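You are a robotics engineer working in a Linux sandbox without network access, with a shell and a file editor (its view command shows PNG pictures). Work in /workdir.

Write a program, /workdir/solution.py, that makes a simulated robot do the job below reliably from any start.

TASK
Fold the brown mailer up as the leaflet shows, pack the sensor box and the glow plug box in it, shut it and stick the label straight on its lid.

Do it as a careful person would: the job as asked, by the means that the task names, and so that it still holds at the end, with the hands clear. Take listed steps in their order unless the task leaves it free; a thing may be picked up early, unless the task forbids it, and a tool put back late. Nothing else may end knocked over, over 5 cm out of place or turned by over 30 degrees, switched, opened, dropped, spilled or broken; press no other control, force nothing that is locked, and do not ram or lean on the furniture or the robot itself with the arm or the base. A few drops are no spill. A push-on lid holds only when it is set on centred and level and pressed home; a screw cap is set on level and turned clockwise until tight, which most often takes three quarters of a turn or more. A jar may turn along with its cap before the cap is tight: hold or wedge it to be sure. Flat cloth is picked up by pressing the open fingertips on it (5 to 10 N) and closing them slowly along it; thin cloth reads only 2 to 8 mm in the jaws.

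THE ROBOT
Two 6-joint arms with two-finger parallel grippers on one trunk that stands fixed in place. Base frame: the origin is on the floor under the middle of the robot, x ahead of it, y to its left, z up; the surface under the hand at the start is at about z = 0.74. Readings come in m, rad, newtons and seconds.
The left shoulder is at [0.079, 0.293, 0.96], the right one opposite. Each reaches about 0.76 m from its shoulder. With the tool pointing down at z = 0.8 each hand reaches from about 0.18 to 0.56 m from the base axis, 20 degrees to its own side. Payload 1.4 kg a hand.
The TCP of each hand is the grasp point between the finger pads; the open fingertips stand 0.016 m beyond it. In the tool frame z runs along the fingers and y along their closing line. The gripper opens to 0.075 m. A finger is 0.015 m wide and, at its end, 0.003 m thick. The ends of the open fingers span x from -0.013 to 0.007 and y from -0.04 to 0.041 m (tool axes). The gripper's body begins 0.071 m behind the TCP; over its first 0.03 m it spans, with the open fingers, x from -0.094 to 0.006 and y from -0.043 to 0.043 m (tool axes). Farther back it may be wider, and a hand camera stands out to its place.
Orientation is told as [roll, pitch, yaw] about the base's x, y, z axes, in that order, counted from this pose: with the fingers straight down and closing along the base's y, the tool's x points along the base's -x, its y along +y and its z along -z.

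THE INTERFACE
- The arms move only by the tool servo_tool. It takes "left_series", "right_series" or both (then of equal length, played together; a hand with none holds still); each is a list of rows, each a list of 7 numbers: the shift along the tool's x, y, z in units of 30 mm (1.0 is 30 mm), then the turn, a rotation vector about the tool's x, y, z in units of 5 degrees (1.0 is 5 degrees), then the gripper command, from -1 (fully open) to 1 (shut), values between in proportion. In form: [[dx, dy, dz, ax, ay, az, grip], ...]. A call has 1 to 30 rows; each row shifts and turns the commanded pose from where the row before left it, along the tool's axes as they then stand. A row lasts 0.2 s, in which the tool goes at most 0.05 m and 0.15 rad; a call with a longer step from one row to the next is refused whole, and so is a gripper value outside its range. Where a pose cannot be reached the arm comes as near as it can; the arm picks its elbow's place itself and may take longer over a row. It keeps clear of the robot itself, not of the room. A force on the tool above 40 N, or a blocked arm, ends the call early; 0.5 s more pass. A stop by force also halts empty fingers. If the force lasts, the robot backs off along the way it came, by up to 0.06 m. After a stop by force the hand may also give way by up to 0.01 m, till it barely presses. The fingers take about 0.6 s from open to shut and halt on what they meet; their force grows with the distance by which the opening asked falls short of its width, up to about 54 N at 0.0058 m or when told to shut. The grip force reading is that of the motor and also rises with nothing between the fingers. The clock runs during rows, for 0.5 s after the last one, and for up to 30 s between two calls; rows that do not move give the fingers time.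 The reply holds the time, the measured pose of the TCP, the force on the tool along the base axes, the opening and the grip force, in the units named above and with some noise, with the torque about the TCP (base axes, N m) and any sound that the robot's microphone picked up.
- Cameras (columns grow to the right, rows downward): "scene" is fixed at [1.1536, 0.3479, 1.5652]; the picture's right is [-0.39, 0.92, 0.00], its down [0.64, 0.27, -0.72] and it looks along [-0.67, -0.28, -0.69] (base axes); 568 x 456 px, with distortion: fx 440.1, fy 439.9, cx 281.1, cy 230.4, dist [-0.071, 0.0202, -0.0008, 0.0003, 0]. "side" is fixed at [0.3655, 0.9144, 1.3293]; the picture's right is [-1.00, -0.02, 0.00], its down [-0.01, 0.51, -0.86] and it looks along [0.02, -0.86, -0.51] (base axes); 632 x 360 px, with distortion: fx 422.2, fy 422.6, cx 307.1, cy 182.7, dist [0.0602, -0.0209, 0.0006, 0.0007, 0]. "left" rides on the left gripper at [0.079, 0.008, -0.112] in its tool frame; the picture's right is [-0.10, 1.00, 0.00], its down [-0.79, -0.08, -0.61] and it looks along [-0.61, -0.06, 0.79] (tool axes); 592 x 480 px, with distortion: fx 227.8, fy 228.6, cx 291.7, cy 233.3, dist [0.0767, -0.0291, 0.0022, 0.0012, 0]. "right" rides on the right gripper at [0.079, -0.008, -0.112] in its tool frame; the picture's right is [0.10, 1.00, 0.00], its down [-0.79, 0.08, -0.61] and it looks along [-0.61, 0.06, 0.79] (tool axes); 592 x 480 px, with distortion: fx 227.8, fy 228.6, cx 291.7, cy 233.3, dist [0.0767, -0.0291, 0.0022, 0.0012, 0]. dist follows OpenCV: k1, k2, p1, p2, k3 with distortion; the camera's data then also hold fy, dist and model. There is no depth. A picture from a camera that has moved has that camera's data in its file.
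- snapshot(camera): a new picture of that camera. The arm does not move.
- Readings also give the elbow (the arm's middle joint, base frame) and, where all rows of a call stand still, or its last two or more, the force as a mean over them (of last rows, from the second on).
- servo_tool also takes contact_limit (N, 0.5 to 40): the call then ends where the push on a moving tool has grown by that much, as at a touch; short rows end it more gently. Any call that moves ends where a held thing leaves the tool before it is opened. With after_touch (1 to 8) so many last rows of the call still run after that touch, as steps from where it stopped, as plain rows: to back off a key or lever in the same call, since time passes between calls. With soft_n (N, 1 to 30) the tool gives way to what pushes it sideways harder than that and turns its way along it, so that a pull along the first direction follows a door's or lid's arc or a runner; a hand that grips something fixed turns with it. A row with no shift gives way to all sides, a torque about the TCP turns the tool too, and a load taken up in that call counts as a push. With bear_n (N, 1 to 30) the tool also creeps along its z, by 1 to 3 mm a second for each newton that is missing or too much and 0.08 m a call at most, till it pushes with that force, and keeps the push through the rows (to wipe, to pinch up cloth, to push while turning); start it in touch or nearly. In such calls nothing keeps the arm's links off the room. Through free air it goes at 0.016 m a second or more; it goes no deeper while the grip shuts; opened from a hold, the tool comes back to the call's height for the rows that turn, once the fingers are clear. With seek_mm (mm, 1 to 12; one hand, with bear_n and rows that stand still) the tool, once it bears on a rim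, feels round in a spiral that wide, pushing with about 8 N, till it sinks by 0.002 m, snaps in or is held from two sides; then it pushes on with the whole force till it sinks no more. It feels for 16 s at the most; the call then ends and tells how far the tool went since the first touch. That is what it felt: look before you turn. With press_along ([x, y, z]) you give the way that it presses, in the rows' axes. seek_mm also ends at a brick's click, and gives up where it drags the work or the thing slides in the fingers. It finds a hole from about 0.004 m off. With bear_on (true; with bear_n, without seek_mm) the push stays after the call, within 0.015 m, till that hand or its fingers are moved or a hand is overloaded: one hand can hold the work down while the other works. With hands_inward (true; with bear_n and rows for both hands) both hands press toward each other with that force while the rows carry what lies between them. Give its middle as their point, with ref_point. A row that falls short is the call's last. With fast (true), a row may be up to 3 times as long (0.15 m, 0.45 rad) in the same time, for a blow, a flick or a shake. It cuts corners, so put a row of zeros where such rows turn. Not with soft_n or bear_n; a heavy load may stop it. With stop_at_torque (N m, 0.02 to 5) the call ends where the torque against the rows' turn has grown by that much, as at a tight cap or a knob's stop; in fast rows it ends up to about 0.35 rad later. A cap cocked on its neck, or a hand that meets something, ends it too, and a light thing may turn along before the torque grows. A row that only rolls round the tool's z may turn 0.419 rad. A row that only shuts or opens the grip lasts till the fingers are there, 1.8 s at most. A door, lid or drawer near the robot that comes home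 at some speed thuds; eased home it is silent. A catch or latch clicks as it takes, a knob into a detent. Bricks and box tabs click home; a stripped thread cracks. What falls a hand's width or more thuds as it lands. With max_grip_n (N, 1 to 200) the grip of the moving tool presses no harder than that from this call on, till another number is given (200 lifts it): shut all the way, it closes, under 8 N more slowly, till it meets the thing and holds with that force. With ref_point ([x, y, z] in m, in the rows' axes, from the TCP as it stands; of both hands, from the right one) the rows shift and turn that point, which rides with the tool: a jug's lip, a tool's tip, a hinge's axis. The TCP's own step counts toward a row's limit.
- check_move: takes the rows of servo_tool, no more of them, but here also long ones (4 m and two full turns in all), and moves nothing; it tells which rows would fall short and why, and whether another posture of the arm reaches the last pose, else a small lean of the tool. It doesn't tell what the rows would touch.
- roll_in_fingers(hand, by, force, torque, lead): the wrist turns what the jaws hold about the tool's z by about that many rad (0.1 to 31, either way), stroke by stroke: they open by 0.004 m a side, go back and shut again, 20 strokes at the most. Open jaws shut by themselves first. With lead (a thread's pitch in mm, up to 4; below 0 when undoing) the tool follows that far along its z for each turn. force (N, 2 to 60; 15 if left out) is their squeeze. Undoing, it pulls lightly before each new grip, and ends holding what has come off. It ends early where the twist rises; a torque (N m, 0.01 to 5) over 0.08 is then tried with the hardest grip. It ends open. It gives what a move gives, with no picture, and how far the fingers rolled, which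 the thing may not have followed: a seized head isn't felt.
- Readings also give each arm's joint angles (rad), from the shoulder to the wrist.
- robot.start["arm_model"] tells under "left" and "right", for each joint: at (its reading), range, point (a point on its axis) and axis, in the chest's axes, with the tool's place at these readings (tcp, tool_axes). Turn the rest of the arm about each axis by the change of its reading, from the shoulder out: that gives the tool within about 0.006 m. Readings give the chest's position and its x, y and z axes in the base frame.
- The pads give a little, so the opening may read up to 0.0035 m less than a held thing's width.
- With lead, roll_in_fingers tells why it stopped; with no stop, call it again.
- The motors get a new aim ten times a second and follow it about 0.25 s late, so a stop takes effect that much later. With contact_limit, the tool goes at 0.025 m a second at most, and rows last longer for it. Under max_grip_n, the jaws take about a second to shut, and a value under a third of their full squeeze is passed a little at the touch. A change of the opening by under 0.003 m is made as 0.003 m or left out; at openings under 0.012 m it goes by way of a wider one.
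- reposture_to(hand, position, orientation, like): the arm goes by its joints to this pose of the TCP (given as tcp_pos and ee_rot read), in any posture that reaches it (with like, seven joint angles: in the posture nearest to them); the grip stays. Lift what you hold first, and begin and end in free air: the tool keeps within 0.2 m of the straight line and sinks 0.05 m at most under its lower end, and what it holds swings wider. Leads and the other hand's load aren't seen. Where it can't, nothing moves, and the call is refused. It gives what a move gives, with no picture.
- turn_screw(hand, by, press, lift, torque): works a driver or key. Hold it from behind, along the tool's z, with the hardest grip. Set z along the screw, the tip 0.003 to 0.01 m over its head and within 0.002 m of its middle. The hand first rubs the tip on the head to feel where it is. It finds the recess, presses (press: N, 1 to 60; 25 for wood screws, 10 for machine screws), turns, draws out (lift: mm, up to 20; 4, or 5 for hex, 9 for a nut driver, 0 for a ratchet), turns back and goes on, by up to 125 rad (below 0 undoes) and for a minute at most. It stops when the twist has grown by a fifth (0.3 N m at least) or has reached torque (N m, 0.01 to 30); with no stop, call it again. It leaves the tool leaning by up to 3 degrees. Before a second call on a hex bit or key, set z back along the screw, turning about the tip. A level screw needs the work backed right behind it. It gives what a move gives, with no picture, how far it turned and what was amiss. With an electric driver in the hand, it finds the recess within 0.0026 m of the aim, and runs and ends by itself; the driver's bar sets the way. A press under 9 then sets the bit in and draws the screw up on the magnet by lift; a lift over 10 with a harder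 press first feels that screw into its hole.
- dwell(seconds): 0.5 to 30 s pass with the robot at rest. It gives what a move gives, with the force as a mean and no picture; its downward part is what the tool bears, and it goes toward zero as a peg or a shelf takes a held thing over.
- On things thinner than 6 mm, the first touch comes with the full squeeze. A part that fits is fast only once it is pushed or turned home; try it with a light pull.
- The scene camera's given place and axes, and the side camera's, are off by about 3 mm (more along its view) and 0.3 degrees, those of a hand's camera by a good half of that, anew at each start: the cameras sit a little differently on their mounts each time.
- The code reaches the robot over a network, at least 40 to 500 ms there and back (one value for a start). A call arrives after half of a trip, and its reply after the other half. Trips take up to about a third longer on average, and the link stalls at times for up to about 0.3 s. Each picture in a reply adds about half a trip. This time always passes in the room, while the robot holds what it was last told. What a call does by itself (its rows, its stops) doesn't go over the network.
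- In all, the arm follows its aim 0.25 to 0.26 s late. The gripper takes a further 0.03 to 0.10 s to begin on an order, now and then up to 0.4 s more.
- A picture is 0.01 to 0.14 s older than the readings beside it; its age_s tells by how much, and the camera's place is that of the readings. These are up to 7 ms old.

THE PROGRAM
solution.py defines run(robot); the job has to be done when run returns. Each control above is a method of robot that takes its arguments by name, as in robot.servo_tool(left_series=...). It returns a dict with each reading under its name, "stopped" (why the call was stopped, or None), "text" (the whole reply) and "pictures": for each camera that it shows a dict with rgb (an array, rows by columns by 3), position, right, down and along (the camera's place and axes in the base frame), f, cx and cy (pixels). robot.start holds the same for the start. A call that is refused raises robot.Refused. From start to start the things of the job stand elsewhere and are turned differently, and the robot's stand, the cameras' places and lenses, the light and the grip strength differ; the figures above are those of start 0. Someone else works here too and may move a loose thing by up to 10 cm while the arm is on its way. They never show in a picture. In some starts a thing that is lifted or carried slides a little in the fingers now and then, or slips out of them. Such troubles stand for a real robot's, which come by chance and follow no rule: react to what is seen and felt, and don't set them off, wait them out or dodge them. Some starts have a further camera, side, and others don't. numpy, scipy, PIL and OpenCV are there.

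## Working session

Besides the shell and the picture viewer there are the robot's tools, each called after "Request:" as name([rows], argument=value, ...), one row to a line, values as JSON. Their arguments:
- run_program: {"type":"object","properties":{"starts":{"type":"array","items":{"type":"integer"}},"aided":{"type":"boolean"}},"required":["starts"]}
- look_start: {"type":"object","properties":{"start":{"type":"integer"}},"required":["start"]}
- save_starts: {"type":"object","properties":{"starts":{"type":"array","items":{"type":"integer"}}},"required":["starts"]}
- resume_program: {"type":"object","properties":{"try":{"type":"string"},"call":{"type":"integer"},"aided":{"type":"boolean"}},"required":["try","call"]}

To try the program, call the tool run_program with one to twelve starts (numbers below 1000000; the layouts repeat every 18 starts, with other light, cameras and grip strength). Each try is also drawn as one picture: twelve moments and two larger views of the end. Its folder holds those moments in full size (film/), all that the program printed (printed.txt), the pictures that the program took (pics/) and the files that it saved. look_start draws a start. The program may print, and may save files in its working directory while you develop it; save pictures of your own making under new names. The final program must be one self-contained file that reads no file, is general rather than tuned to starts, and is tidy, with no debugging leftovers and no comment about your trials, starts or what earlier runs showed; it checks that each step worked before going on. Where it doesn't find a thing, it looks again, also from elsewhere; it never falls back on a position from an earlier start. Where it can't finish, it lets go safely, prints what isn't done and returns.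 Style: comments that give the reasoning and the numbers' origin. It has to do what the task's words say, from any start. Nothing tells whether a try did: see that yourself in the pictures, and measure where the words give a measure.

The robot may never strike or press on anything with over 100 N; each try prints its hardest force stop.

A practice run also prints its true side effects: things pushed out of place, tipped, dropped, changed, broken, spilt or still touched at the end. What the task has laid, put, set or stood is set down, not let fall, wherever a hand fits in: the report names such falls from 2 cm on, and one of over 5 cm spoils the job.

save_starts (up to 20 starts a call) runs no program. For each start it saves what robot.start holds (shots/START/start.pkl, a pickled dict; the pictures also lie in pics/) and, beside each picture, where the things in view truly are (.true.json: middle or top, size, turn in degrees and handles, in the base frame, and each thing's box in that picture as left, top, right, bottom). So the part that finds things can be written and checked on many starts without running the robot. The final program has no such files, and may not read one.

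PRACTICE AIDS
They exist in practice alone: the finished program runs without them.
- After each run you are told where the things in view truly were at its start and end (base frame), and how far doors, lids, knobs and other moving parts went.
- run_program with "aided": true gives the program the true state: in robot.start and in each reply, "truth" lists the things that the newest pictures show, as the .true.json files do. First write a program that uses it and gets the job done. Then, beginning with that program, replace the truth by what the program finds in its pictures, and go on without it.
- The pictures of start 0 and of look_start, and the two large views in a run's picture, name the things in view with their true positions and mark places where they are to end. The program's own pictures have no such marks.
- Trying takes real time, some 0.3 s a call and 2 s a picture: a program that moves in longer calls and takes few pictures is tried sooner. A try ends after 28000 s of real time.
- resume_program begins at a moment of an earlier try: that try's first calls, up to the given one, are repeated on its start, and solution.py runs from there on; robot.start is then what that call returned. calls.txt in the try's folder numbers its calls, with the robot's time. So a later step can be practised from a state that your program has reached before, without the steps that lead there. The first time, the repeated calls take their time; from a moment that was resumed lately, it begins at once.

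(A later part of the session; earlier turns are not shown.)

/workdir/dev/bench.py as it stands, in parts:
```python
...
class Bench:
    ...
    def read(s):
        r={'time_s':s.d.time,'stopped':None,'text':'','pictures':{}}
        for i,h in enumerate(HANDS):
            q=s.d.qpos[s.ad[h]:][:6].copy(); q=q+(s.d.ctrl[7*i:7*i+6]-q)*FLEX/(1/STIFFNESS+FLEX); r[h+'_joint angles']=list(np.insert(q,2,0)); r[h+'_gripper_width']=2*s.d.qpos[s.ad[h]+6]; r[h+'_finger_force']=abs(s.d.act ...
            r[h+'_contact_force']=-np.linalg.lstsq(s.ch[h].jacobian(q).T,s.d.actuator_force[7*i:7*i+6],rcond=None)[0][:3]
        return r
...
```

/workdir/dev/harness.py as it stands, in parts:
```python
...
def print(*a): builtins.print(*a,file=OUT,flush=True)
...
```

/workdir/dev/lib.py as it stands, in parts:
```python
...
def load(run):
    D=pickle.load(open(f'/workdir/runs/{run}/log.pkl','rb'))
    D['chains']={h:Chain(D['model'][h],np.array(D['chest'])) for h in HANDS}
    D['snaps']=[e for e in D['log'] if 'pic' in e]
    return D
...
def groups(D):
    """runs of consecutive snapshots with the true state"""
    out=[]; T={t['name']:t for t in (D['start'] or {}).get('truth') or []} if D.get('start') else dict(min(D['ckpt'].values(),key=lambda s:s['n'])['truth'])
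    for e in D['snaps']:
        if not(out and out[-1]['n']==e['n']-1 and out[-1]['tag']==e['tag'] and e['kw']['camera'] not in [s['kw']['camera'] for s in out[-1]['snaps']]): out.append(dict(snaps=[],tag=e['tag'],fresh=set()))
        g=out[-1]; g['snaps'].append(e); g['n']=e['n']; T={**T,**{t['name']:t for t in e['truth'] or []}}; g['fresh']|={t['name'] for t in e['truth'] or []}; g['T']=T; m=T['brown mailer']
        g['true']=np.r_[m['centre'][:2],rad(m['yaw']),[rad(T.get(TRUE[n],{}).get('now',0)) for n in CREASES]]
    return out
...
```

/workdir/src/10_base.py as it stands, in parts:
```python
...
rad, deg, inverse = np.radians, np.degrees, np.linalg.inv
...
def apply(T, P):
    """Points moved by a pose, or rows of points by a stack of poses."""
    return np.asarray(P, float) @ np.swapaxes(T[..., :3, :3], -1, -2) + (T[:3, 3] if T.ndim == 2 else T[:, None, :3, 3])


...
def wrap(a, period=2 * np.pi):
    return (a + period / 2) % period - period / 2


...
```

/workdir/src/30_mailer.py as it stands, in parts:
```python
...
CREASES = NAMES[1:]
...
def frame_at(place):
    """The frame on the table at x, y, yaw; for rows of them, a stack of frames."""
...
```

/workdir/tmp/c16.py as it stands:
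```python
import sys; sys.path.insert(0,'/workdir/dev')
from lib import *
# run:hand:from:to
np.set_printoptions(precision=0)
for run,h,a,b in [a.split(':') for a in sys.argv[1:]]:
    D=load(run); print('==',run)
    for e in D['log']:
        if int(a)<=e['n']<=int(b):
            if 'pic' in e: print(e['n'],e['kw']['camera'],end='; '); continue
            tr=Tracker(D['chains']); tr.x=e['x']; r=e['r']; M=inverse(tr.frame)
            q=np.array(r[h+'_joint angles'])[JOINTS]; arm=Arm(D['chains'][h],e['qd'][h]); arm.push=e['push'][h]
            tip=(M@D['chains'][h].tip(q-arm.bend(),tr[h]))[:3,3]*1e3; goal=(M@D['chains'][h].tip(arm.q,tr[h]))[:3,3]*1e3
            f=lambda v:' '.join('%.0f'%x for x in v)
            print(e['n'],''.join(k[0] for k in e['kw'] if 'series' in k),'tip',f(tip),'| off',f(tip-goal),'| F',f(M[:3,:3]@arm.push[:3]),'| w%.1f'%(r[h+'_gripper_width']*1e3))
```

View /workdir/tmp/a.png

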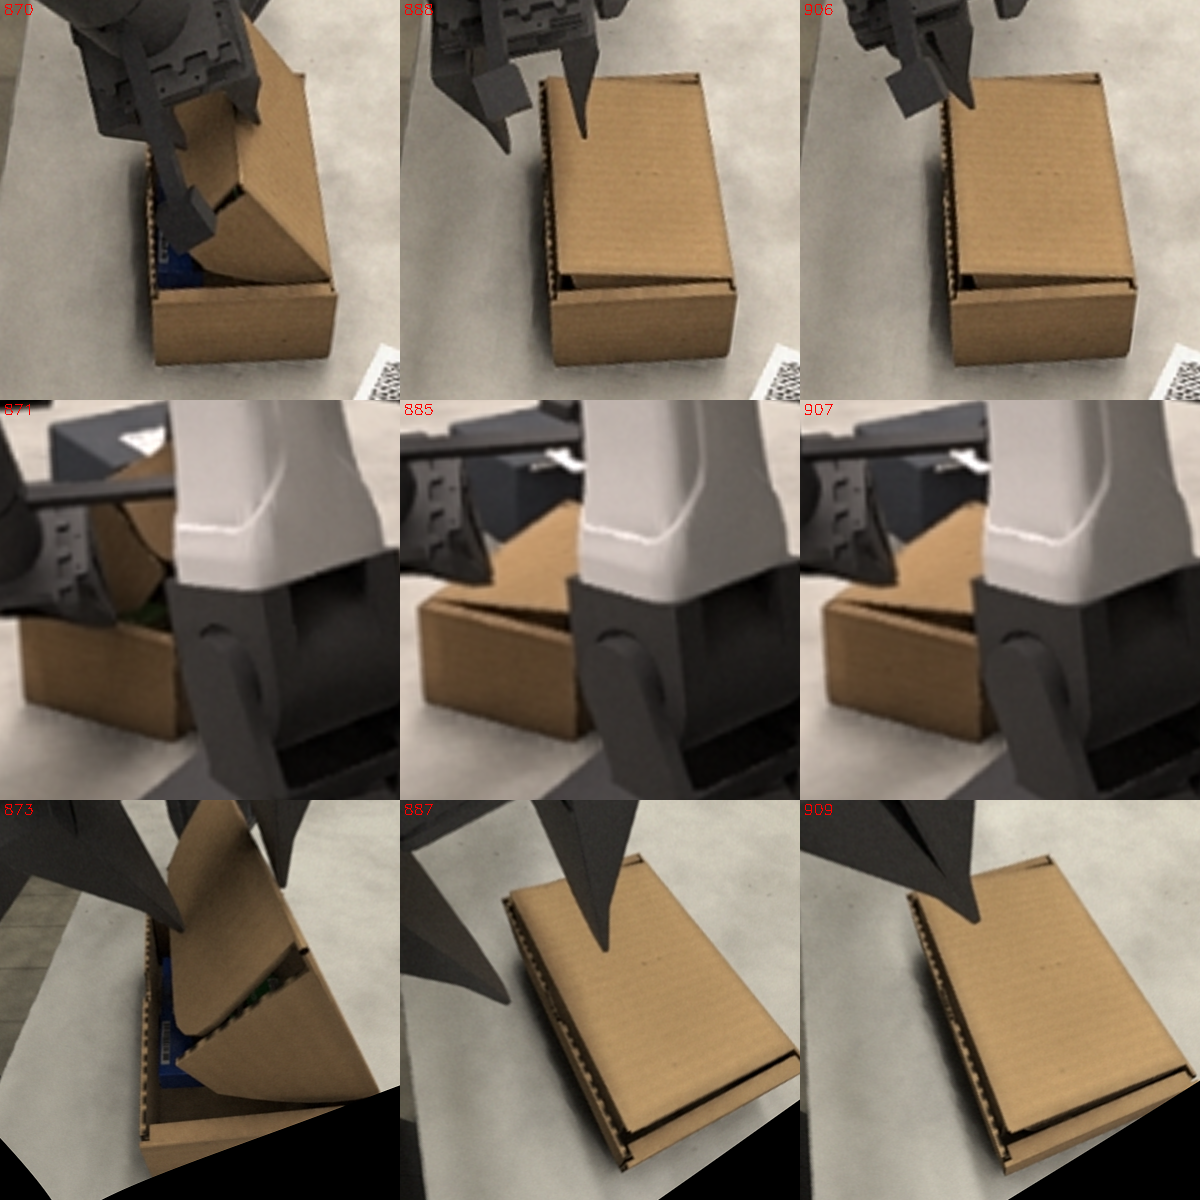

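```bash
cd /workdir && cat > tmp/c50.py <<'E'
import sys; sys.path.insert(0,'/workdir/dev')
from lib import *
import re
for run in sorted(glob.glob('/workdir/runs/0[678]*_start*')):
    run=os.path.basename(run)
    if int(run[:3])<int(sys.argv[1]): continue
    try: txt=open(f'/workdir/runs/{run}/full.txt').read(); assert 'sens in' in txt; D=load(run)
    except Exception as e: continue
    G={g['n']:g for g in groups(D)}; s=''
    def P(n,b):
        T=G[n]['T']; m=T['brown mailer']; t=T[b]; M=inverse(frame_at([*m['centre'][:2],rad(m['yaw'])]))
        return '(%.0f,%.0f,%.0f)'%(*(apply(M,np.array(t['centre']))*1e3)[:2],wrap(t['yaw']-m['yaw'],180))
    for n,b in re.findall(r'\[(\d+) t=\d+\] (glow|sens) in',txt):
        if int(n) in G: s+=P(int(n),'glow plug box')+(' s'+P(int(n),'sensor box') if b=='sens' else '')
    n=max(G); t=dict(zip(CREASES,deg(G[n]['true'][3:])))
    print(run[:3],run[9:],s,'end',P(n,'glow plug box'),'lid%.0f t%.0f W%.0f/%.0f'%(t['lid'],t['tuck'],t['left wing'],t['right wing']),'z',[x.split()[-1] for x in re.findall(r'shut .*r off\[([^\]]*)\]',txt)])
E
OMP_NUM_THREADS=1 python3 tmp/c50.py 66
```

```text
066 100 (-10,4,0)(-11,-28,-1)(-11,-28,-1) s(-12,26,0) end (-76,12,-55) lid92 t88 W97/97 z ['-5.4']
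066 112 (-8,2,0)(-9,-28,-1)(-9,-28,-1) s(-10,24,0) end (-8,-29,0) lid13 t68 W97/94 z ['-31.8']
066 117 (-10,1,0)(-11,-26,0)(-11,-27,0) s(-11,24,0) end (-12,-26,0) lid92 t88 W97/96 z ['-5.8']
069 101 (-9,1,0)(-8,-25,0)(-8,-25,0) s(-10,25,0) end (-68,-5,-24) lid91 t88 W98/97 z ['-6.1']
069 102 (-11,2,1)(-10,-25,0)(-10,-25,0) s(-9,24,0) end (-74,-9,-59) lid91 t88 W97/96 z ['-6.7']
069 103 (-7,4,0)(-8,-28,-1)(-8,-28,-1) s(-8,24,-1) end (-8,-29,0) lid92 t88 W98/98 z ['-6.']
069 105 (-6,2,0)(-5,-27,0)(-5,-27,0) s(-11,24,0) end (-48,-29,-34) lid92 t88 W96/98 z ['-6.6']
069 110 (-9,1,-1)(-8,-26,-3)(-9,-26,-2) s(-7,23,-1) end (-55,15,-48) lid91 t88 W95/95 z ['-4.4']
069 116 (-7,2,0)(-7,-27,-1)(-7,-27,-1) s(-9,24,-1) end (-9,-28,-1) lid92 t88 W95/97 z ['-5.4']
070 103 (-11,2,0)(-12,-26,0)(-12,-28,0) s(-9,21,1) end (-13,-29,-1) lid91 t88 W97/97 z ['-5.7']
070 106 (-10,1,0)(-10,-27,-2)(-11,-28,-2) s(-8,21,-1) end (-10,-28,-1) lid91 t88 W95/95 z ['-4.8']
070 107 (-8,1,-1)(-8,-28,0)(-8,-28,0) s(-10,23,-1) end (-71,-31,-32) lid92 t88 W96/97 z ['-6.2']
070 108 (-4,-2,-2)(-4,-25,0)(-4,-25,0) s(-6,25,0) end (-3,-26,0) lid92 t88 W95/95 z ['-6.5']
070 109 (-8,-0,-1)(-7,-26,0)(-7,-26,0) s(-9,24,0) end (-8,-26,1) lid92 t88 W98/98 z ['-5.7']
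070 111 (-13,6,0)(-13,-27,-1)(-13,-27,-1) s(-10,23,-1) end (-65,-5,-35) lid91 t88 W96/95 z ['-6.6']
070 113 (-9,1,0)(-8,-25,0)(-7,-25,0) s(-8,21,0) end (-68,-25,-48) lid92 t88 W96/97 z ['-5.6']
070 115 (-12,2,0)(-13,-28,-2)(-13,-28,-2) s(-12,21,0) end (-14,-27,-2) lid92 t88 W98/98 z ['-5.4']
070 116 (-9,1,0)(-9,-28,-1)(-9,-28,-1) s(-9,21,0) end (-68,-0,-68) lid92 t88 W95/95 z ['-5.4']
070 119 (-15,-1,-1)(-16,-19,2)(-16,-23,0)(-17,-26,0) s(-3,25,0) end (-17,-26,0) lid-1 t15 W1/1 z []
070 122 (-10,3,0)(-11,-24,0)(-10,-25,0) s(-10,23,-1) end (-11,-25,1) lid92 t88 W94/92 z ['-6.8']
073 114 (-11,2,0)(-13,-29,-2)(-13,-29,-2) s(-7,21,0) end (-39,-14,-73) lid92 t88 W98/96 z ['-5.2']
073 119 (-9,3,-1)(-9,-28,0)(-9,-28,0) s(-8,22,0) end (-8,-30,0) lid91 t88 W98/97 z ['-6.3']
073 128 (-8,1,0)(-9,-25,0)(-10,-26,0) s(-5,22,-1) end (-10,-27,0) lid91 t88 W95/92 z ['-5.6']
073 130 (-9,1,0)(-10,-27,-1)(-10,-27,-1) s(-9,21,-1) end (-10,-27,0) lid92 t88 W96/97 z ['-7.1']
073 132 (-11,1,0)(-11,-28,0)(-11,-28,0) s(-9,23,0) end (-37,-78,-46) lid92 t88 W96/96 z ['-5.']
073 133 (-18,-5,-2)(-20,-23,-4)(-20,-35,-3) s(-10,24,-1) end (-16,-35,-3) lid82 t97 W107/95 z ['11.3', '9.9']
073 135 (-7,1,-1)(-6,-25,0)(-5,-27,0) s(-8,23,0) end (-6,-28,0) lid92 t88 W96/97 z ['-6.9', '-6.2']
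073 136 (-7,3,0)(-9,-27,0)(-9,-27,0) s(-10,23,-1) end (-79,0,-59) lid91 t88 W95/95 z ['-5.6']
073 138 (-11,3,0)(-12,-26,0)(-11,-27,0) s(-10,23,-1) end (-12,-28,0) lid92 t88 W94/95 z ['-6.']
073 140 (-11,1,-1)(-10,-25,-1)(-9,-26,-1) s(-10,21,-1) end (-10,-25,-1) lid92 t88 W97/96 z ['-6.8']
073 141 (-7,0,0)(-6,-25,0)(-6,-28,-1) s(-7,23,0) end (-6,-28,-1) lid92 t88 W97/95 z ['-6.3']
```

```bash
cd /workdir && cat src/75_handle.py
```

```text
# ------------------------------------------------------------------ holding and moving things

HOLD_N, DRAG_N, GENTLE_N = 25.0, 11.0, 9.0
NEAR_EDGE = 0.30                   # the table begins up to 0.28 m ahead of the robot
CLEAR_Y = 0.42                     # the blank and the hands sweep the table up to here
EASY_PLACE = np.array([0.42, 0.42, TABLE])      # there the left hand can take a box however it is turned
WORK_PLACES = grid_of(np.arange(0.35, 0.53, 0.0125), np.arange(-0.14, 0.29, 0.02), rad(np.arange(-130, 6, 5)))


class Handler(Watcher):
    """Holds, slides and carries the mailer and the boxes."""

    def __init__(self, robot):
        super().__init__(robot)
        self.taken_at = None    # where the left hand last lifted a box
        self.awkward = []       # places of the mailer at which the arms have got in each other's way in this step
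        self.dice = np.random.default_rng(0)

    def whim(self):
        """A weight for a way of doing something: by chance once the arms have been blocked, so that the next try differs."""
        return self.dice.uniform(0.1, 1) if self.awkward else 1

    def go(self, hand, aim):
        """Travels to an aim in the mailer's frame and makes sure that the mailer is still there."""
        self.reach(hand, aim.within(self.tracker.frame))
        self.confirm(hand)

    def come_back(self, hand, aim):
        """Returns to an aim in the base frame, if the hand has gone elsewhere to look or to make way."""
        if np.dot(gap(self.goal(hand), aim.at), [1, 0.1]) > 0.025:
            self.reach(hand, aim)

    def confirm(self, hand):
        before = self.tracker["mailer"][:3].copy()
        self.glance(hand)
        if way_length(way_between(before, self.tracker["mailer"][:3])) > 0.015:
            raise Moved("the mailer keeps moving")

    def roomiest(self, hand, aims):
        """The first of some aims in the mailer's frame that leaves room to the other arm, or else the best."""
        chain, poses = self.chains[hand], self.tracker.frame @ np.array([aim.at for aim in aims])
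        between_arms = apart(arm_balls(chain, np.nan_to_num(chain.angles(poses)), 0), self.balls(OTHER[hand]))
        return aims[np.argmax(np.minimum(self.comfort(hand, poses, 0, self.things.values()), between_arms / 0.02).clip(max=1))]

    def trim(self, hand):
        """Takes out what friction leaves of a move; returns the force that this takes."""
        self.drive(hand, [], limit=4, tolerance=0.0015, tries=2)
        return self.arms[hand].push[:3]

    def arrive(self, hand, aim):
        self.move(hand, self.placed([aim]))
        return self.trim(hand)

    def pin(self, hand, aim, force=HOLD_N, way=0.06 * Z):
        """Presses the fingertips on the mailer, coming in from the given way."""
        self.go(hand, aim.moved(way))
        self.press(hand, aim.within(self.tracker.frame), force)

    def press(self, hand, aim, force):
        """Down by position first: force alone would bend the soft wrist and slide the tips."""
        self.move(hand, [aim.moved(0.008 * Z)])
        trim = self.trim(hand) * [1, 1, 0]
        self.lean_on(hand, aim.moved(-0.006 * Z).pushing(trim), aim, force)

    def lean_on(self, hand, first, aim, force):
        """The joints' friction adds to the force that is read, so the robot may stop; then less has to do."""
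        for share in (1, 0.7, 0.5):
            if self.move(hand, [first, aim.pushing(-share * force * Z)], 0.06):
                return

    def let_go(self, hand, *way):
        here = Aim(self.goal(hand))
        self.move(hand, [here, here.moved(0.01 * Z)] + [here.moved(self.tracker.frame[:3, :3] @ step) for step in way], 0.12)

    def release(self, hand, width=0.034, distance=0.06):
        here = Aim(self.goal(hand))
        self.move(hand, [here], 0.1)
        self.grip(hand, width, max_grip_n=200)
        self.move(hand, [backed(here, distance)])

    def ease(self, hand, aims):
        """Goes back with a springy flap: the force is gone by the third aim."""
        force = self.arms[hand].push[:3]
        self.move(hand, [aim.pushing(force * max(0, 1 - (i + 1) / 3)) for i, aim in enumerate(self.placed(aims))], 0.12)

    def pinch(self, hand, grasp, distance, near):
        """Takes a standing panel between the jaws, lining them up just before it."""
        self.go(hand, backed(grasp, distance))
        self.arrive(hand, backed(grasp, near))
        self.arrive(hand, grasp)
        self.grip(hand, 0)

    def clamp(self, hand, wall):
        """Holds the mailer down by its front wall, kept upright, or by a finished side wall."""
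        if self.clamped == (hand, wall):
            return
        self.unclamp()
        if wall == "front":
            self.pinch(hand, front_grasp(OTHER[hand], self.angle("front"), width=30), 0.05, 0.028)
        else:
            self.pinch(hand, side_grasp(hand, 42, width=34), 0.06, 0.04)
        self.clamped = hand, wall
        held, = self.placed([clamp_aim(hand, wall)])
        self.lean_on(hand, held, held, HOLD_N)
        if wall == "front":
            self.tracker.expect("front", 90, 3)

    def unclamp(self):
        if self.clamped:
            hand, self.clamped = self.clamped[0], None
            self.release(hand)
            self.glance(hand)

    # -------------------------------------------------------------- finding room

    def mailer_gap(self, places):
        """How far the mailer, folded as it is now, would be from the other things at these places."""
        poses = panel_poses(np.r_[0, 0, 0, self.tracker["mailer"][3:]])
        rim = np.vstack([apply(poses[name], OUTLINES[name]) for name in NAMES]) - TABLE * Z
        rim = rim[np.linalg.norm(rim[:, :2], axis=1) > 0.1][::2]
        return clearance((apply(frame_at(places), rim), 0), self.things.values())

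    def room(self, places, needs):
        """The least comfort of some (hand, aim) pairs with the mailer at each of these places."""
        score, frames = np.full(len(places), 1.3), frame_at(places)
        for place in self.awkward:
            score = np.minimum(score, 0.2 + way_length(way_between(place, places)) / 0.06)
        for hand, aim in needs:
            keep = np.flatnonzero(score > 0)
            poses = frames[keep] @ aim.at
            on_table = 1 + (poses[:, 0, 3] - NEAR_EDGE) / 0.03 + 99 * (aim.at[2, 3] > 0.01)
            push = np.hstack([frames[keep, :3, :3] @ part for part in aim.push.reshape(2, 3)]) if aim.push.any() else None
            score[keep] = np.min([score[keep], on_table, self.comfort(hand, poses, aim.width, self.things.values(), push=push, frames=frames[keep])], 0)
        return score

    def room_here(self, needs):
        return self.room(self.tracker["mailer"][None, :3], needs)[0]

    def choose_place(self, needs, *later):
        """The place with most room for a step, and for as many later ones as can be; and that room."""
        now = self.tracker["mailer"][:3]
        places = np.vstack([now, WORK_PLACES])
        score = self.room(places, needs)
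        places, score = places[score > 0], score[score > 0]
        score = np.minimum(score, self.mailer_gap(places) / 0.02)
        if not (score > 0.05).any():
            raise Failed("there is no room to work on the mailer")
        worth, lasting = np.interp(score, [-9, 0.8, 1.3], [-9, 0.8, 1]) - 0.4 * way_length(way_between(now, places)), score
        for more in later:
            lasting = np.minimum(lasting, self.room(places, more))
            worth = worth + np.interp(lasting, [0.5, 0.8, 1.3], [0, 0.15, 0.2])
        return places[np.argmax(worth)], score[np.argmax(worth)]

    def next_leg(self, place):
        """The first straight stretch of a way to a place on which the mailer keeps clear of things."""
        now = self.tracker["mailer"][:3]
        short = way_between(now, place)
        ends, vias = [], []
        for change in (short, short - [0, 0, 2 * np.pi * np.sign(short[2])])[:1 + (abs(short[2]) > rad(100))]:
            middle = grid_of(np.arange(0.3, 0.53, 0.03), np.arange(-0.06, 0.25, 0.04), now[2] + change[2] * np.array([0, 0.5, 1]))
            vias += [now + change, *middle]
            ends += [now + change] * (1 + len(middle))
        vias, ends = np.array(vias), np.array(ends)
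        length = way_length(vias - now) + way_length(ends - vias) + 0.03 * (vias != ends).any(1)
        wanted, best = min(0.02, self.mailer_gap(np.array([now, place])).min() - 0.004), (-np.inf,)
        for i in np.argsort(length):
            if way_length(vias[i] - now) > 0.025 or i == 0:
                spare = self.mailer_gap(np.vstack([np.linspace(now, vias[i], 14), np.linspace(vias[i], ends[i], 14)])).min() - wanted
                best = max(best, (min(spare, 0) - 0.01 * length[i], i))
                if spare >= 0:
                    break
        change = vias[best[1]] - now
        return change / np.ceil(abs(change[2]) / rad(65) + 1e-6)     # a wrist can follow about that far

    def settle(self, needs, *later):
        """Moves the mailer until the hands have room for a step."""
        if self.room_here(needs) > 0.6:
            return
        for tries in range(10):
            (place, best), now = self.choose_place(needs, *later), self.tracker["mailer"][:3]
            if self.room_here(needs) > (0.6 - 0.05 * tries) * min(1, best) and way_length(way_between(now, place)) < 0.03:
                return
            self.unclamp()
            self.trace(f"to {place[:2] * 1000} {deg(place[2]):.0f} room {best:.2f}")
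            change = self.next_leg(place)
            shifts = [self.carry] if self.angle("front") > 65 and self.angle("lid") < 45 else [self.drag, partial(self.drag, detour=0)]
            if not any(shift(change * share) for share in (1, 0.5, 0.25) for shift in shifts):
                if self.room_here(needs) > 0.15:
                    return
                raise Failed("the hands cannot move the mailer where it is needed")
            self.look()
        raise Failed("the mailer does not stay where it is needed")

    def drag(self, change, detour=1):
        """Slides the mailer by x, y, yaw under a fingertip of each hand; False if they cannot reach."""
        state = self.tracker["mailer"].copy()
        # Fingertips creep over the card by about a fifth of their way, and lose the first few mm.
        places = state[:3] + np.linspace(0, 1.17 + 0.006 / way_length(change), 7)[:, None] * change
        # They slip when they turn it on the spot, but not while it slides: so it is taken aside and back.
        aside = detour * np.interp(0.3 * abs(change[2]) - np.linalg.norm(change[:2]), [0, 0.01, 0.07], [0, 0.02, 0.035])
        middles = places[3] + aside * np.array([heading(a) for a in rad(np.arange(0, 360, 45))])
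        middle = middles[np.argmax(3 * np.minimum(self.mailer_gap(middles), 0.03) - np.linalg.norm(middles[:, :2] - WORK_PLACES[:, :2].mean(0), axis=1))]
        frames = frame_at(places + np.bartlett(7)[:, None] * (middle - places[3]))
        poses = panel_poses(state)
        if self.angle("lid") > 80:
            spots, flat, standing = [mm(x, y, 69) for x in (-62, 62) for y in (-25, 0, 25)], ["lid"], []
        else:
            flat = [name for name in NAMES if poses[name][2, 2] > 0.998]
            standing = panel_blocks(state, [name for name in NAMES if poses[name][2, 2] < 0.9])
            spots = [mm(x, y, 2.8) for x in (-55, 0, 55) for y in (-85, 0, 88, 173, 245)] + [mm(x, 0, 2.8) for x in (-195, -125, 125, 195)]
        ground = [(back, low - 0.02 * Z, high + 0.02 * Z) for back, low, high in panel_blocks(state, flat)]
        options = {hand: [] for hand in HANDS}
        for hand in HANDS:
            chain = self.chains[hand]
            for spot in spots:
                point = apply(frames[3], spot)
                # A finger that creeps off the card's edge would jam on the table.
                creep = 0.3 * (apply(frames[-1], spot) - apply(frames[0], spot)) @ frames[3, :3, :3]
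                around = apply(frames[0], spot + creep + 0.012 * np.array([X, -X, Y, -Y]))
                if clearance((around[:, None], 0), ground).max() > 0.002 or clearance((apply(frames[0], [spot]), 0), ground) > 0:
                    continue
                home = (chain.point[0] - point) * [1, 1, 0]
                sliding = unit(np.gradient(apply(frames, [spot])[:, 0], axis=0)) * (np.bartlett(7) > 0)[:, None]
                push = np.c_[DRAG_N * (0.4 * sliding - Z), np.zeros((7, 3))]
                for camera, lean, toward in [(camera, *way) for camera in (0, 60, -60)
                                             for way in ((0, home), (25, home), (25, -SIDE[hand] * Y))]:
                    path = frames @ inverse(frames[3]) @ tool(point, turn(Z * rad(camera)) @ home, lean, toward)
                    score = self.comfort(hand, path, 0, self.things.values(), push=push, frames=frames).min()
                    if score > 0.4 and path[:, 0, 3].min() > NEAR_EDGE - 0.06 * (spot[2] < 0.01):
                        balls = arm_balls(chain, chain.angles(path), 0)
                        score = min(score, clearance((balls[0][0], balls[1]), standing) / 0.025)
                        options[hand].append((score, self.whim(), path, balls))
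        best = (0, None)
        for pair in product(*options.values()):
            scores, whims, paths, balls = zip(*pair)
            score = min(*scores, np.interp(gap(paths[0][0], paths[1][0])[0], [0, 0.1, 0.35], [0, 0.6, 1.2]))
            if (score - 0.4) * min(whims) > best[0]:
                score = min(score, apart(*balls).min() / 0.05)
                best = max(best, ((score - 0.4) * min(whims), paths), key=lambda option: option[0])
        if best[1] is None:
            return False
        for hand, path in zip(HANDS, best[1]):
            self.go(hand, Aim(inverse(frames[0]) @ shifted(path[0], 0.04 * Z), 0.004))
        paths = {hand: self.tracker.frame @ inverse(frames[0]) @ path for hand, path in zip(HANDS, best[1])}
        self.come_back("left", Aim(shifted(paths["left"][0], 0.04 * Z)))
        self.move_both({hand: [Aim(shifted(path[0], 0.008 * Z)), Aim(path[0], force=-DRAG_N * Z)] for hand, path in paths.items()}, 0.08)
        # The table's friction, about 0.4 of the push, is made up for ahead of time.
        self.move_both({hand: [Aim(B, force=DRAG_N * (0.4 * unit((B - A)[:3, 3]) - Z)) for A, B in zip(path, path[1:])]
                        for hand, path in paths.items()}, 0.08)
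        for _ in range(3):
            if max(np.linalg.norm(self.behind(hand)[:2]) for hand in HANDS) < 0.008:
                break
            with suppress(Failed):
                self.move_both({hand: [Aim(path[-1], force=self.arms[hand].push[:3] + 0.7 * self.correction(hand, np.array([X, Y])))]
                                for hand, path in paths.items()})
        ends = {hand: Aim(pose(self.tip(hand)[:3, 3], self.goal(hand)[:3, :3])) for hand in HANDS}
        self.move_both({hand: [end.pushing(-DRAG_N * Z), end, end.moved(0.05 * Z)] for hand, end in ends.items()}, 0.1)
        self.tracker.expect_place(state[:3] + change, 0.02)
        return True

    def carry(self, change):
        """Moves the mailer by x, y, yaw by its front wall; False if no hand can."""
        wall, places = self.angle("front"), self.tracker["mailer"][:3] + np.linspace(0, 1, 7)[:, None] * change
        frames = frame_at(places)
        panels = panel_blocks(self.tracker["mailer"], [name for name in NAMES if name != "front"])

        def score(way):
            hand, grasp = way
            entry = frames[0] @ np.array([grasp.at, backed(grasp, 0.05).at])
            return min(self.comfort(hand, frames @ grasp.at, 0, self.things.values(), frames=frames).min(),
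                       self.comfort(hand, entry, grasp.width, panels, 0.008).min(), 1.2 - abs(grasp.at[0, 2]) / 2)

        hand, grasp = max(((hand, front_grasp(side, wall, x, lean, 30)) for hand in HANDS for side in HANDS
                           for x, lean in [*grid_of((-44, -26, 26), (0, 16, 32)), (-62, 45), (-70, 55)]),
                          key=lambda way: (score(way) - 0.35) * self.whim())
        if score((hand, grasp)) < 0.35:
            return False
        self.park(OTHER[hand])
        self.pinch(hand, grasp, 0.05, 0.025)
        grasp = Aim(grasp.at)
        self.move(hand, [grasp.moved(0.01 * Z).within(frame) for frame in frames], 0.06)
        self.tracker.expect_place(places[-1], 0.006)
        self.arrive(hand, grasp)
        self.release(hand, 0.03, 0.05)
        return True

    # -------------------------------------------------------------- the boxes

    def box_way(self, name):
        """How the left hand best takes a box from the table: comfort, flip and lean."""
        back, low, high = self.things[name]
        others = [thing for thing in self.obstacles() if thing is not self.things[name]]

        def score(flip, lean):
            grasp = box_grasp(flip, lean).within(inverse(back))
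            poses = np.array([aim.at for aim in (grasp.moved(0.008 * Z), backed(grasp, 0.06), grasp.moved(0.04 * Z))])
            return min(1, self.comfort("left", poses, 2 * high[1] + 0.03, others, 0.008).min()) - lean / 100

        return max((score(flip, lean), flip, lean) for flip in (1, -1) for lean in (0, 10, 20, 30))

    def nudge(self, name):
        """Pushes a box that cannot be taken where it lies toward a better place, square on one of its sides."""
        frame, half = inverse(self.things[name][0]), BOXES[name] / 2
        others = [thing for thing in self.obstacles() if thing is not self.things[name]]
        home, wanted = self.chains["left"].point[0] - frame[:3, 3], EASY_PLACE - frame[:3, 3]
        best = (0, None)
        for side, camera, lean, length in grid_of(*[rad([0, 90, 180, 270])] * 2, [0, 25, 40, 52, 64], [0.03, 0.06, 0.11]):
            way, spare = frame[:3, :3] @ heading(side), 0.012 + 0.011 * np.tan(rad(lean))
            if way @ unit(wanted) < 0.4 or length > max(0.06, way @ wanted / 2):
                continue
            point = frame[:3, 3] - (np.abs(heading(side)) @ half + spare) * way + 0.01 * Z
            # Two fingertips side by side push straighter; one behind the other, they reach 3 cm farther.
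            # A hand that lies flat to reach far has to right itself on the way in.
            first, last = (Aim(tool(point + d * way, turn(Z * camera) @ way, max(min(lean, 40), lean - 130 * d), home), 0.02 * abs(np.cos(camera)))
                           for d in (0, spare + length))
            aims = [first.moved(0.035 * Z), first, last]
            score = min(self.comfort("left", np.array([aim.at for aim in aims]), first.width, others + [TABLE_TOP], 0.006).min(),
                        0.8 + 10 * first.width, 0.5 + clearance((frame[None, :3, 3] + length * way, half[0]), others) / 0.1)
            best = max(best, (score * (way @ unit(wanted) + 8 * length - lean / 400) * self.whim(), aims), key=lambda option: option[0])
        if best[1] is None:
            raise Failed(f"the {name} lies out of reach")
        above, first, last = best[1]
        if self.box_change(name, above) is not None:
            self.move("left", [first, last, last.moved(0.05 * Z)], 0.07)
            self.find_box(name)

    def box_change(self, name, aim):
        """Goes to an aim over a box for a closer look: the small motion that corrects its place, or None if it is elsewhere."""
        back = self.things[name][0]
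        self.reach("left", aim)
        self.find_box(name)
        if name in self.packed:
            raise Moved(f"the {name} lies in the mailer")
        self.come_back("left", aim)
        change = place_of(back @ inverse(self.things[name][0]))
        change[2] = wrap(change[2], np.pi)      # a box looks the same from both ends
        return inverse(back) @ shifted(frame_at(change), -TABLE * Z) @ back if way_length(change) < 0.02 else None

    def holds(self, name):
        """Whether the left jaws stand as wide as the box is, or as it is high if it has been tipped over."""
        return np.abs(self.width("left") - BOXES[name][1:]).min() < 0.007

    def take(self, name):
        """The left hand lifts a box off the table; returns the lean that it holds it with."""
        for _ in range(6):
            score, flip, lean = self.box_way(name)
            if score < 0.1:
                self.nudge(name)
                continue
            back, _, high = self.things[name]
            grasp = box_grasp(flip, lean, 2 * high[1] + 0.03).within(inverse(back))
            change = self.box_change(name, backed(grasp, 0.06))
            if change is None:
                continue
            grasp = grasp.within(change)
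            for aim in (backed(grasp, 0.025), grasp):
                self.move("left", [aim])
                self.trim("left")
            self.grip("left", 0, max_grip_n=GENTLE_N)
            self.taken_at = Aim(grasp.at)
            if self.holds(name) and self.move("left", [self.taken_at.moved(0.02 * Z)], 0.08) and self.holds(name):
                middle = np.linspace(-1, 1, 5)[:, None] * (high[0] - 0.01) * X + 0.014 * Z
                self.arms["left"].load = np.c_[apply(inverse(box_grasp(flip, lean).at), middle), np.full(5, 0.016)]
                del self.things[name]
                self.trace(f"taken {flip} {lean}")
                return lean
            self.release("left", grasp.width)
        raise Failed(f"the {name} cannot be picked up")

    def unload(self):
        self.arms["left"].load, self.let_go_at = NO_LOAD, np.r_[self.tip("left")[:2, 3], TABLE]

    def check_load(self, arrived):
        """Makes sure that the box is still in the jaws after a move, which may have been stopped."""
        if not arrived:
            self.grip("left", 0)    # jaws that have just lost the box are still on their way
        if self.width("left") < 0.012:
            self.unload()
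            raise Moved("the box has slipped out of the hand")
        return arrived

    def bear(self, aim):
        """Carries the box in the left hand to an aim in the base frame."""
        if not any(self.check_load(self.reach("left", aim)) for _ in range(2)):
            raise Failed("the left arm is held up")

    def lower(self, aim):
        self.check_load(self.move("left", [aim]))
        self.trim("left")
        self.check_load(True)

    def put_down(self, aim, spare, distance):
        """Lowers the box onto what is under it, opens by that much and backs off."""
        self.lower(backed(aim, 0.002))
        self.move("left", [backed(aim, -0.002)])
        self.grip("left", min(FULL_OPENING, self.width("left") + spare), max_grip_n=200)
        self.unload()
        self.move("left", [backed(aim, distance)], 0.1)

    def withdraw(self):
        """A box in the hand first goes back to where it came from."""
        if len(self.arms["left"].load):
            with suppress(Failed):
                self.bear(self.taken_at.moved(0.02 * Z))
                self.put_down(self.taken_at, 0.025, 0.06)
        super().withdraw()

    def aside(self, name):
        """Whether a box lies out of the way of the folding."""
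        if name not in self.things:
            return name in self.packed
        back, low, high = self.things[name]
        return apply(inverse(back), grid_of(*zip(low, high)))[:, 1].min() > CLEAR_Y

    def set_aside(self, name):
        lean = self.take(name)
        spots = frame_at(grid_of(np.arange(0.32, 0.56, 0.015), np.arange(0.45, 0.53, 0.015), rad(np.arange(-180, 180, 30))))
        axis = np.linspace(-0.5, 0.5, 5)[:, None] * (BOXES[name][0] - 0.02) * spots[:, None, :3, 0] + spots[:, None, :3, 3]
        half, grasp = BOXES[name][1] / 2, box_grasp(1, lean)
        score = np.min([self.comfort("left", spots @ aim.at, FULL_OPENING, self.things.values(), 0.012) for aim in (grasp, backed(grasp, 0.06))]
                       + [clearance((axis, half), self.obstacles() + self.off_table) / 0.025, (axis[..., 0].min(1) - NEAR_EDGE) / 0.02,
                          (axis[..., 1].min(1) - half - CLEAR_Y) / 0.025], 0)
        down = grasp.within(spots[np.argmax(np.minimum(score, 1) - spots[:, 0, 3])])
        self.bear(down.moved(0.02 * Z))
        self.put_down(down, 0.025, 0.06)
```

```bash
cd /workdir && python3 tmp/c16.py 073_start133:left:596:610 073_start133:left:633:641 073_start133:left:658:671 073_start141:left:545:570 | cut -c1-120; grep -n "sens in\|packing the sensor" runs/073_start141/full.txt
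```

```text
== 073_start133
596 l tip -224 137 29 | off 0 -3 -1 | F 0 0 0 | w29.3
597 l tip -168 -2 122 | off 1 -2 -2 | F 0 0 0 | w29.3
598 l tip -8 -4 93 | off 1 -5 -4 | F 0 0 0 | w29.3
599 left; 600 l tip -9 -13 75 | off 0 -5 -4 | F 0 0 0 | w29.3
601 l tip -10 -14 75 | off -1 -5 -5 | F 0 -0 2 | w29.3
602 l tip -9 -9 77 | off 0 -1 -3 | F 0 -0 3 | w29.3
603 l tip -10 4 11 | off -1 3 -3 | F 0 0 0 | w29.3
604 l tip -10 0 11 | off -1 -0 -3 | F 1 -1 3 | w29.3
605 l tip -11 -1 11 | off -2 -2 -3 | F 1 -2 4 | w29.3
606 l tip -12 -1 10 | off -3 -2 0 | F 0 0 0 | w29.3
607 l tip -11 -0 10 | off -2 -2 -0 | F 0 0 0 | w37.1
608 l tip -8 -12 98 | off 1 -1 2 | F 0 0 0 | w37.1
609 scene; 610 side; == 073_start133
633 l tip -7 15 96 | off 2 -0 1 | F 0 0 0 | w0.0
634 left; 635 l tip -11 30 14 | off -2 -3 2 | F 0 0 0 | w0.0
636 l tip -10 33 11 | off -1 0 -1 | F 0 1 -1 | w0.0
637 l tip -9 24 14 | off 0 4 2 | F 0 0 0 | w46.0
638 l tip -9 22 14 | off 1 3 2 | F 0 -1 -0 | w45.6
639 l tip -9 21 13 | off 0 2 1 | F 0 -1 -1 | w45.6
640 l tip -10 4 96 | off -1 2 1 | F 0 0 0 | w29.6
641 scene; == 073_start133
658 l tip -222 38 124 | off 2 -2 -3 | F 0 0 0 | w41.3
659 l tip -168 -1 126 | off 1 -1 -2 | F 0 0 0 | w41.3
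660 l tip -10 21 97 | off -1 -1 -3 | F 0 0 0 | w41.3
661 left; 662 l tip -11 1 76 | off -2 -1 -4 | F 0 0 0 | w41.3
663 l tip -12 0 76 | off -3 -2 -4 | F 0 -0 2 | w41.3
664 l tip -10 2 78 | off -1 -0 -3 | F 0 -1 3 | w41.3
665 l tip -10 22 17 | off -1 1 -1 | F 0 0 0 | w41.3
666 l tip -11 21 15 | off -2 -1 -3 | F 0 -0 1 | w41.3
667 l tip -13 19 15 | off -4 -2 -2 | F 0 -1 2 | w41.3
668 l tip -12 21 14 | off -3 -2 0 | F 0 0 0 | w41.3
669 l tip -11 21 13 | off -2 -1 -0 | F 0 0 0 | w49.1
670 l tip -10 -4 97 | off -1 -1 1 | F 0 0 0 | w49.1
671 scene; == 073_start141
545 l tip -278 211 4 | off 0 -1 -3 | F -0 0 2 | w41.2
546 l tip -276 211 25 | off 2 -1 -2 | F 0 0 0 | w41.2
547 l tip -225 137 31 | off -1 -3 -2 | F 0 0 0 | w41.2
548 l tip -224 38 125 | off -0 -1 -2 | F 0 0 0 | w41.2
549 l tip -168 -1 126 | off 1 -1 -2 | F 0 0 0 | w41.2
550 l tip -8 21 98 | off 1 -1 -2 | F 0 0 0 | w41.2
551 left; 552 l tip -10 0 77 | off -1 -2 -4 | F 0 0 0 | w41.2
553 l tip -10 2 78 | off -1 -0 -2 | F 0 0 1 | w41.2
554 l tip -11 2 77 | off -2 0 -3 | F 0 -0 2 | w41.2
555 l tip -11 22 16 | off -2 1 -2 | F 0 0 0 | w41.2
556 l tip -10 21 15 | off -1 -0 -2 | F 0 -0 1 | w41.2
557 l tip -10 21 16 | off -1 -0 -2 | F 0 -1 1 | w41.2
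558 l tip -10 23 13 | off -1 1 -1 | F 0 0 0 | w41.2
559 l tip -10 24 13 | off -1 2 -0 | F 0 0 0 | w49.2
560 l tip -9 -1 97 | off 0 2 0 | F 0 0 0 | w49.2
561 scene; 562 left; 563 right; 564 l tip -46 -55 95 | off -2 -0 -1 | F 0 0 0 | w29.6
565 left; 566 l tip -45 -53 71 | off -1 1 0 | F 0 0 0 | w29.6
567 l tip -45 -54 68 | off -1 0 -3 | F 0 -0 -0 | w29.6
568 l tip -46 -55 68 | off -2 -0 -3 | F 0 -0 1 | w29.6
569 l tip -45 -54 45 | off -1 0 -1 | F 0 0 0 | w29.6
570 l tip -45 -54 45 | off -1 0 -1 | F 0 0 0 | w2.4
82:  == packing the sensor box
86:[563 t=775] sens in (-7,23,-0) err (2,-2,-0)
```

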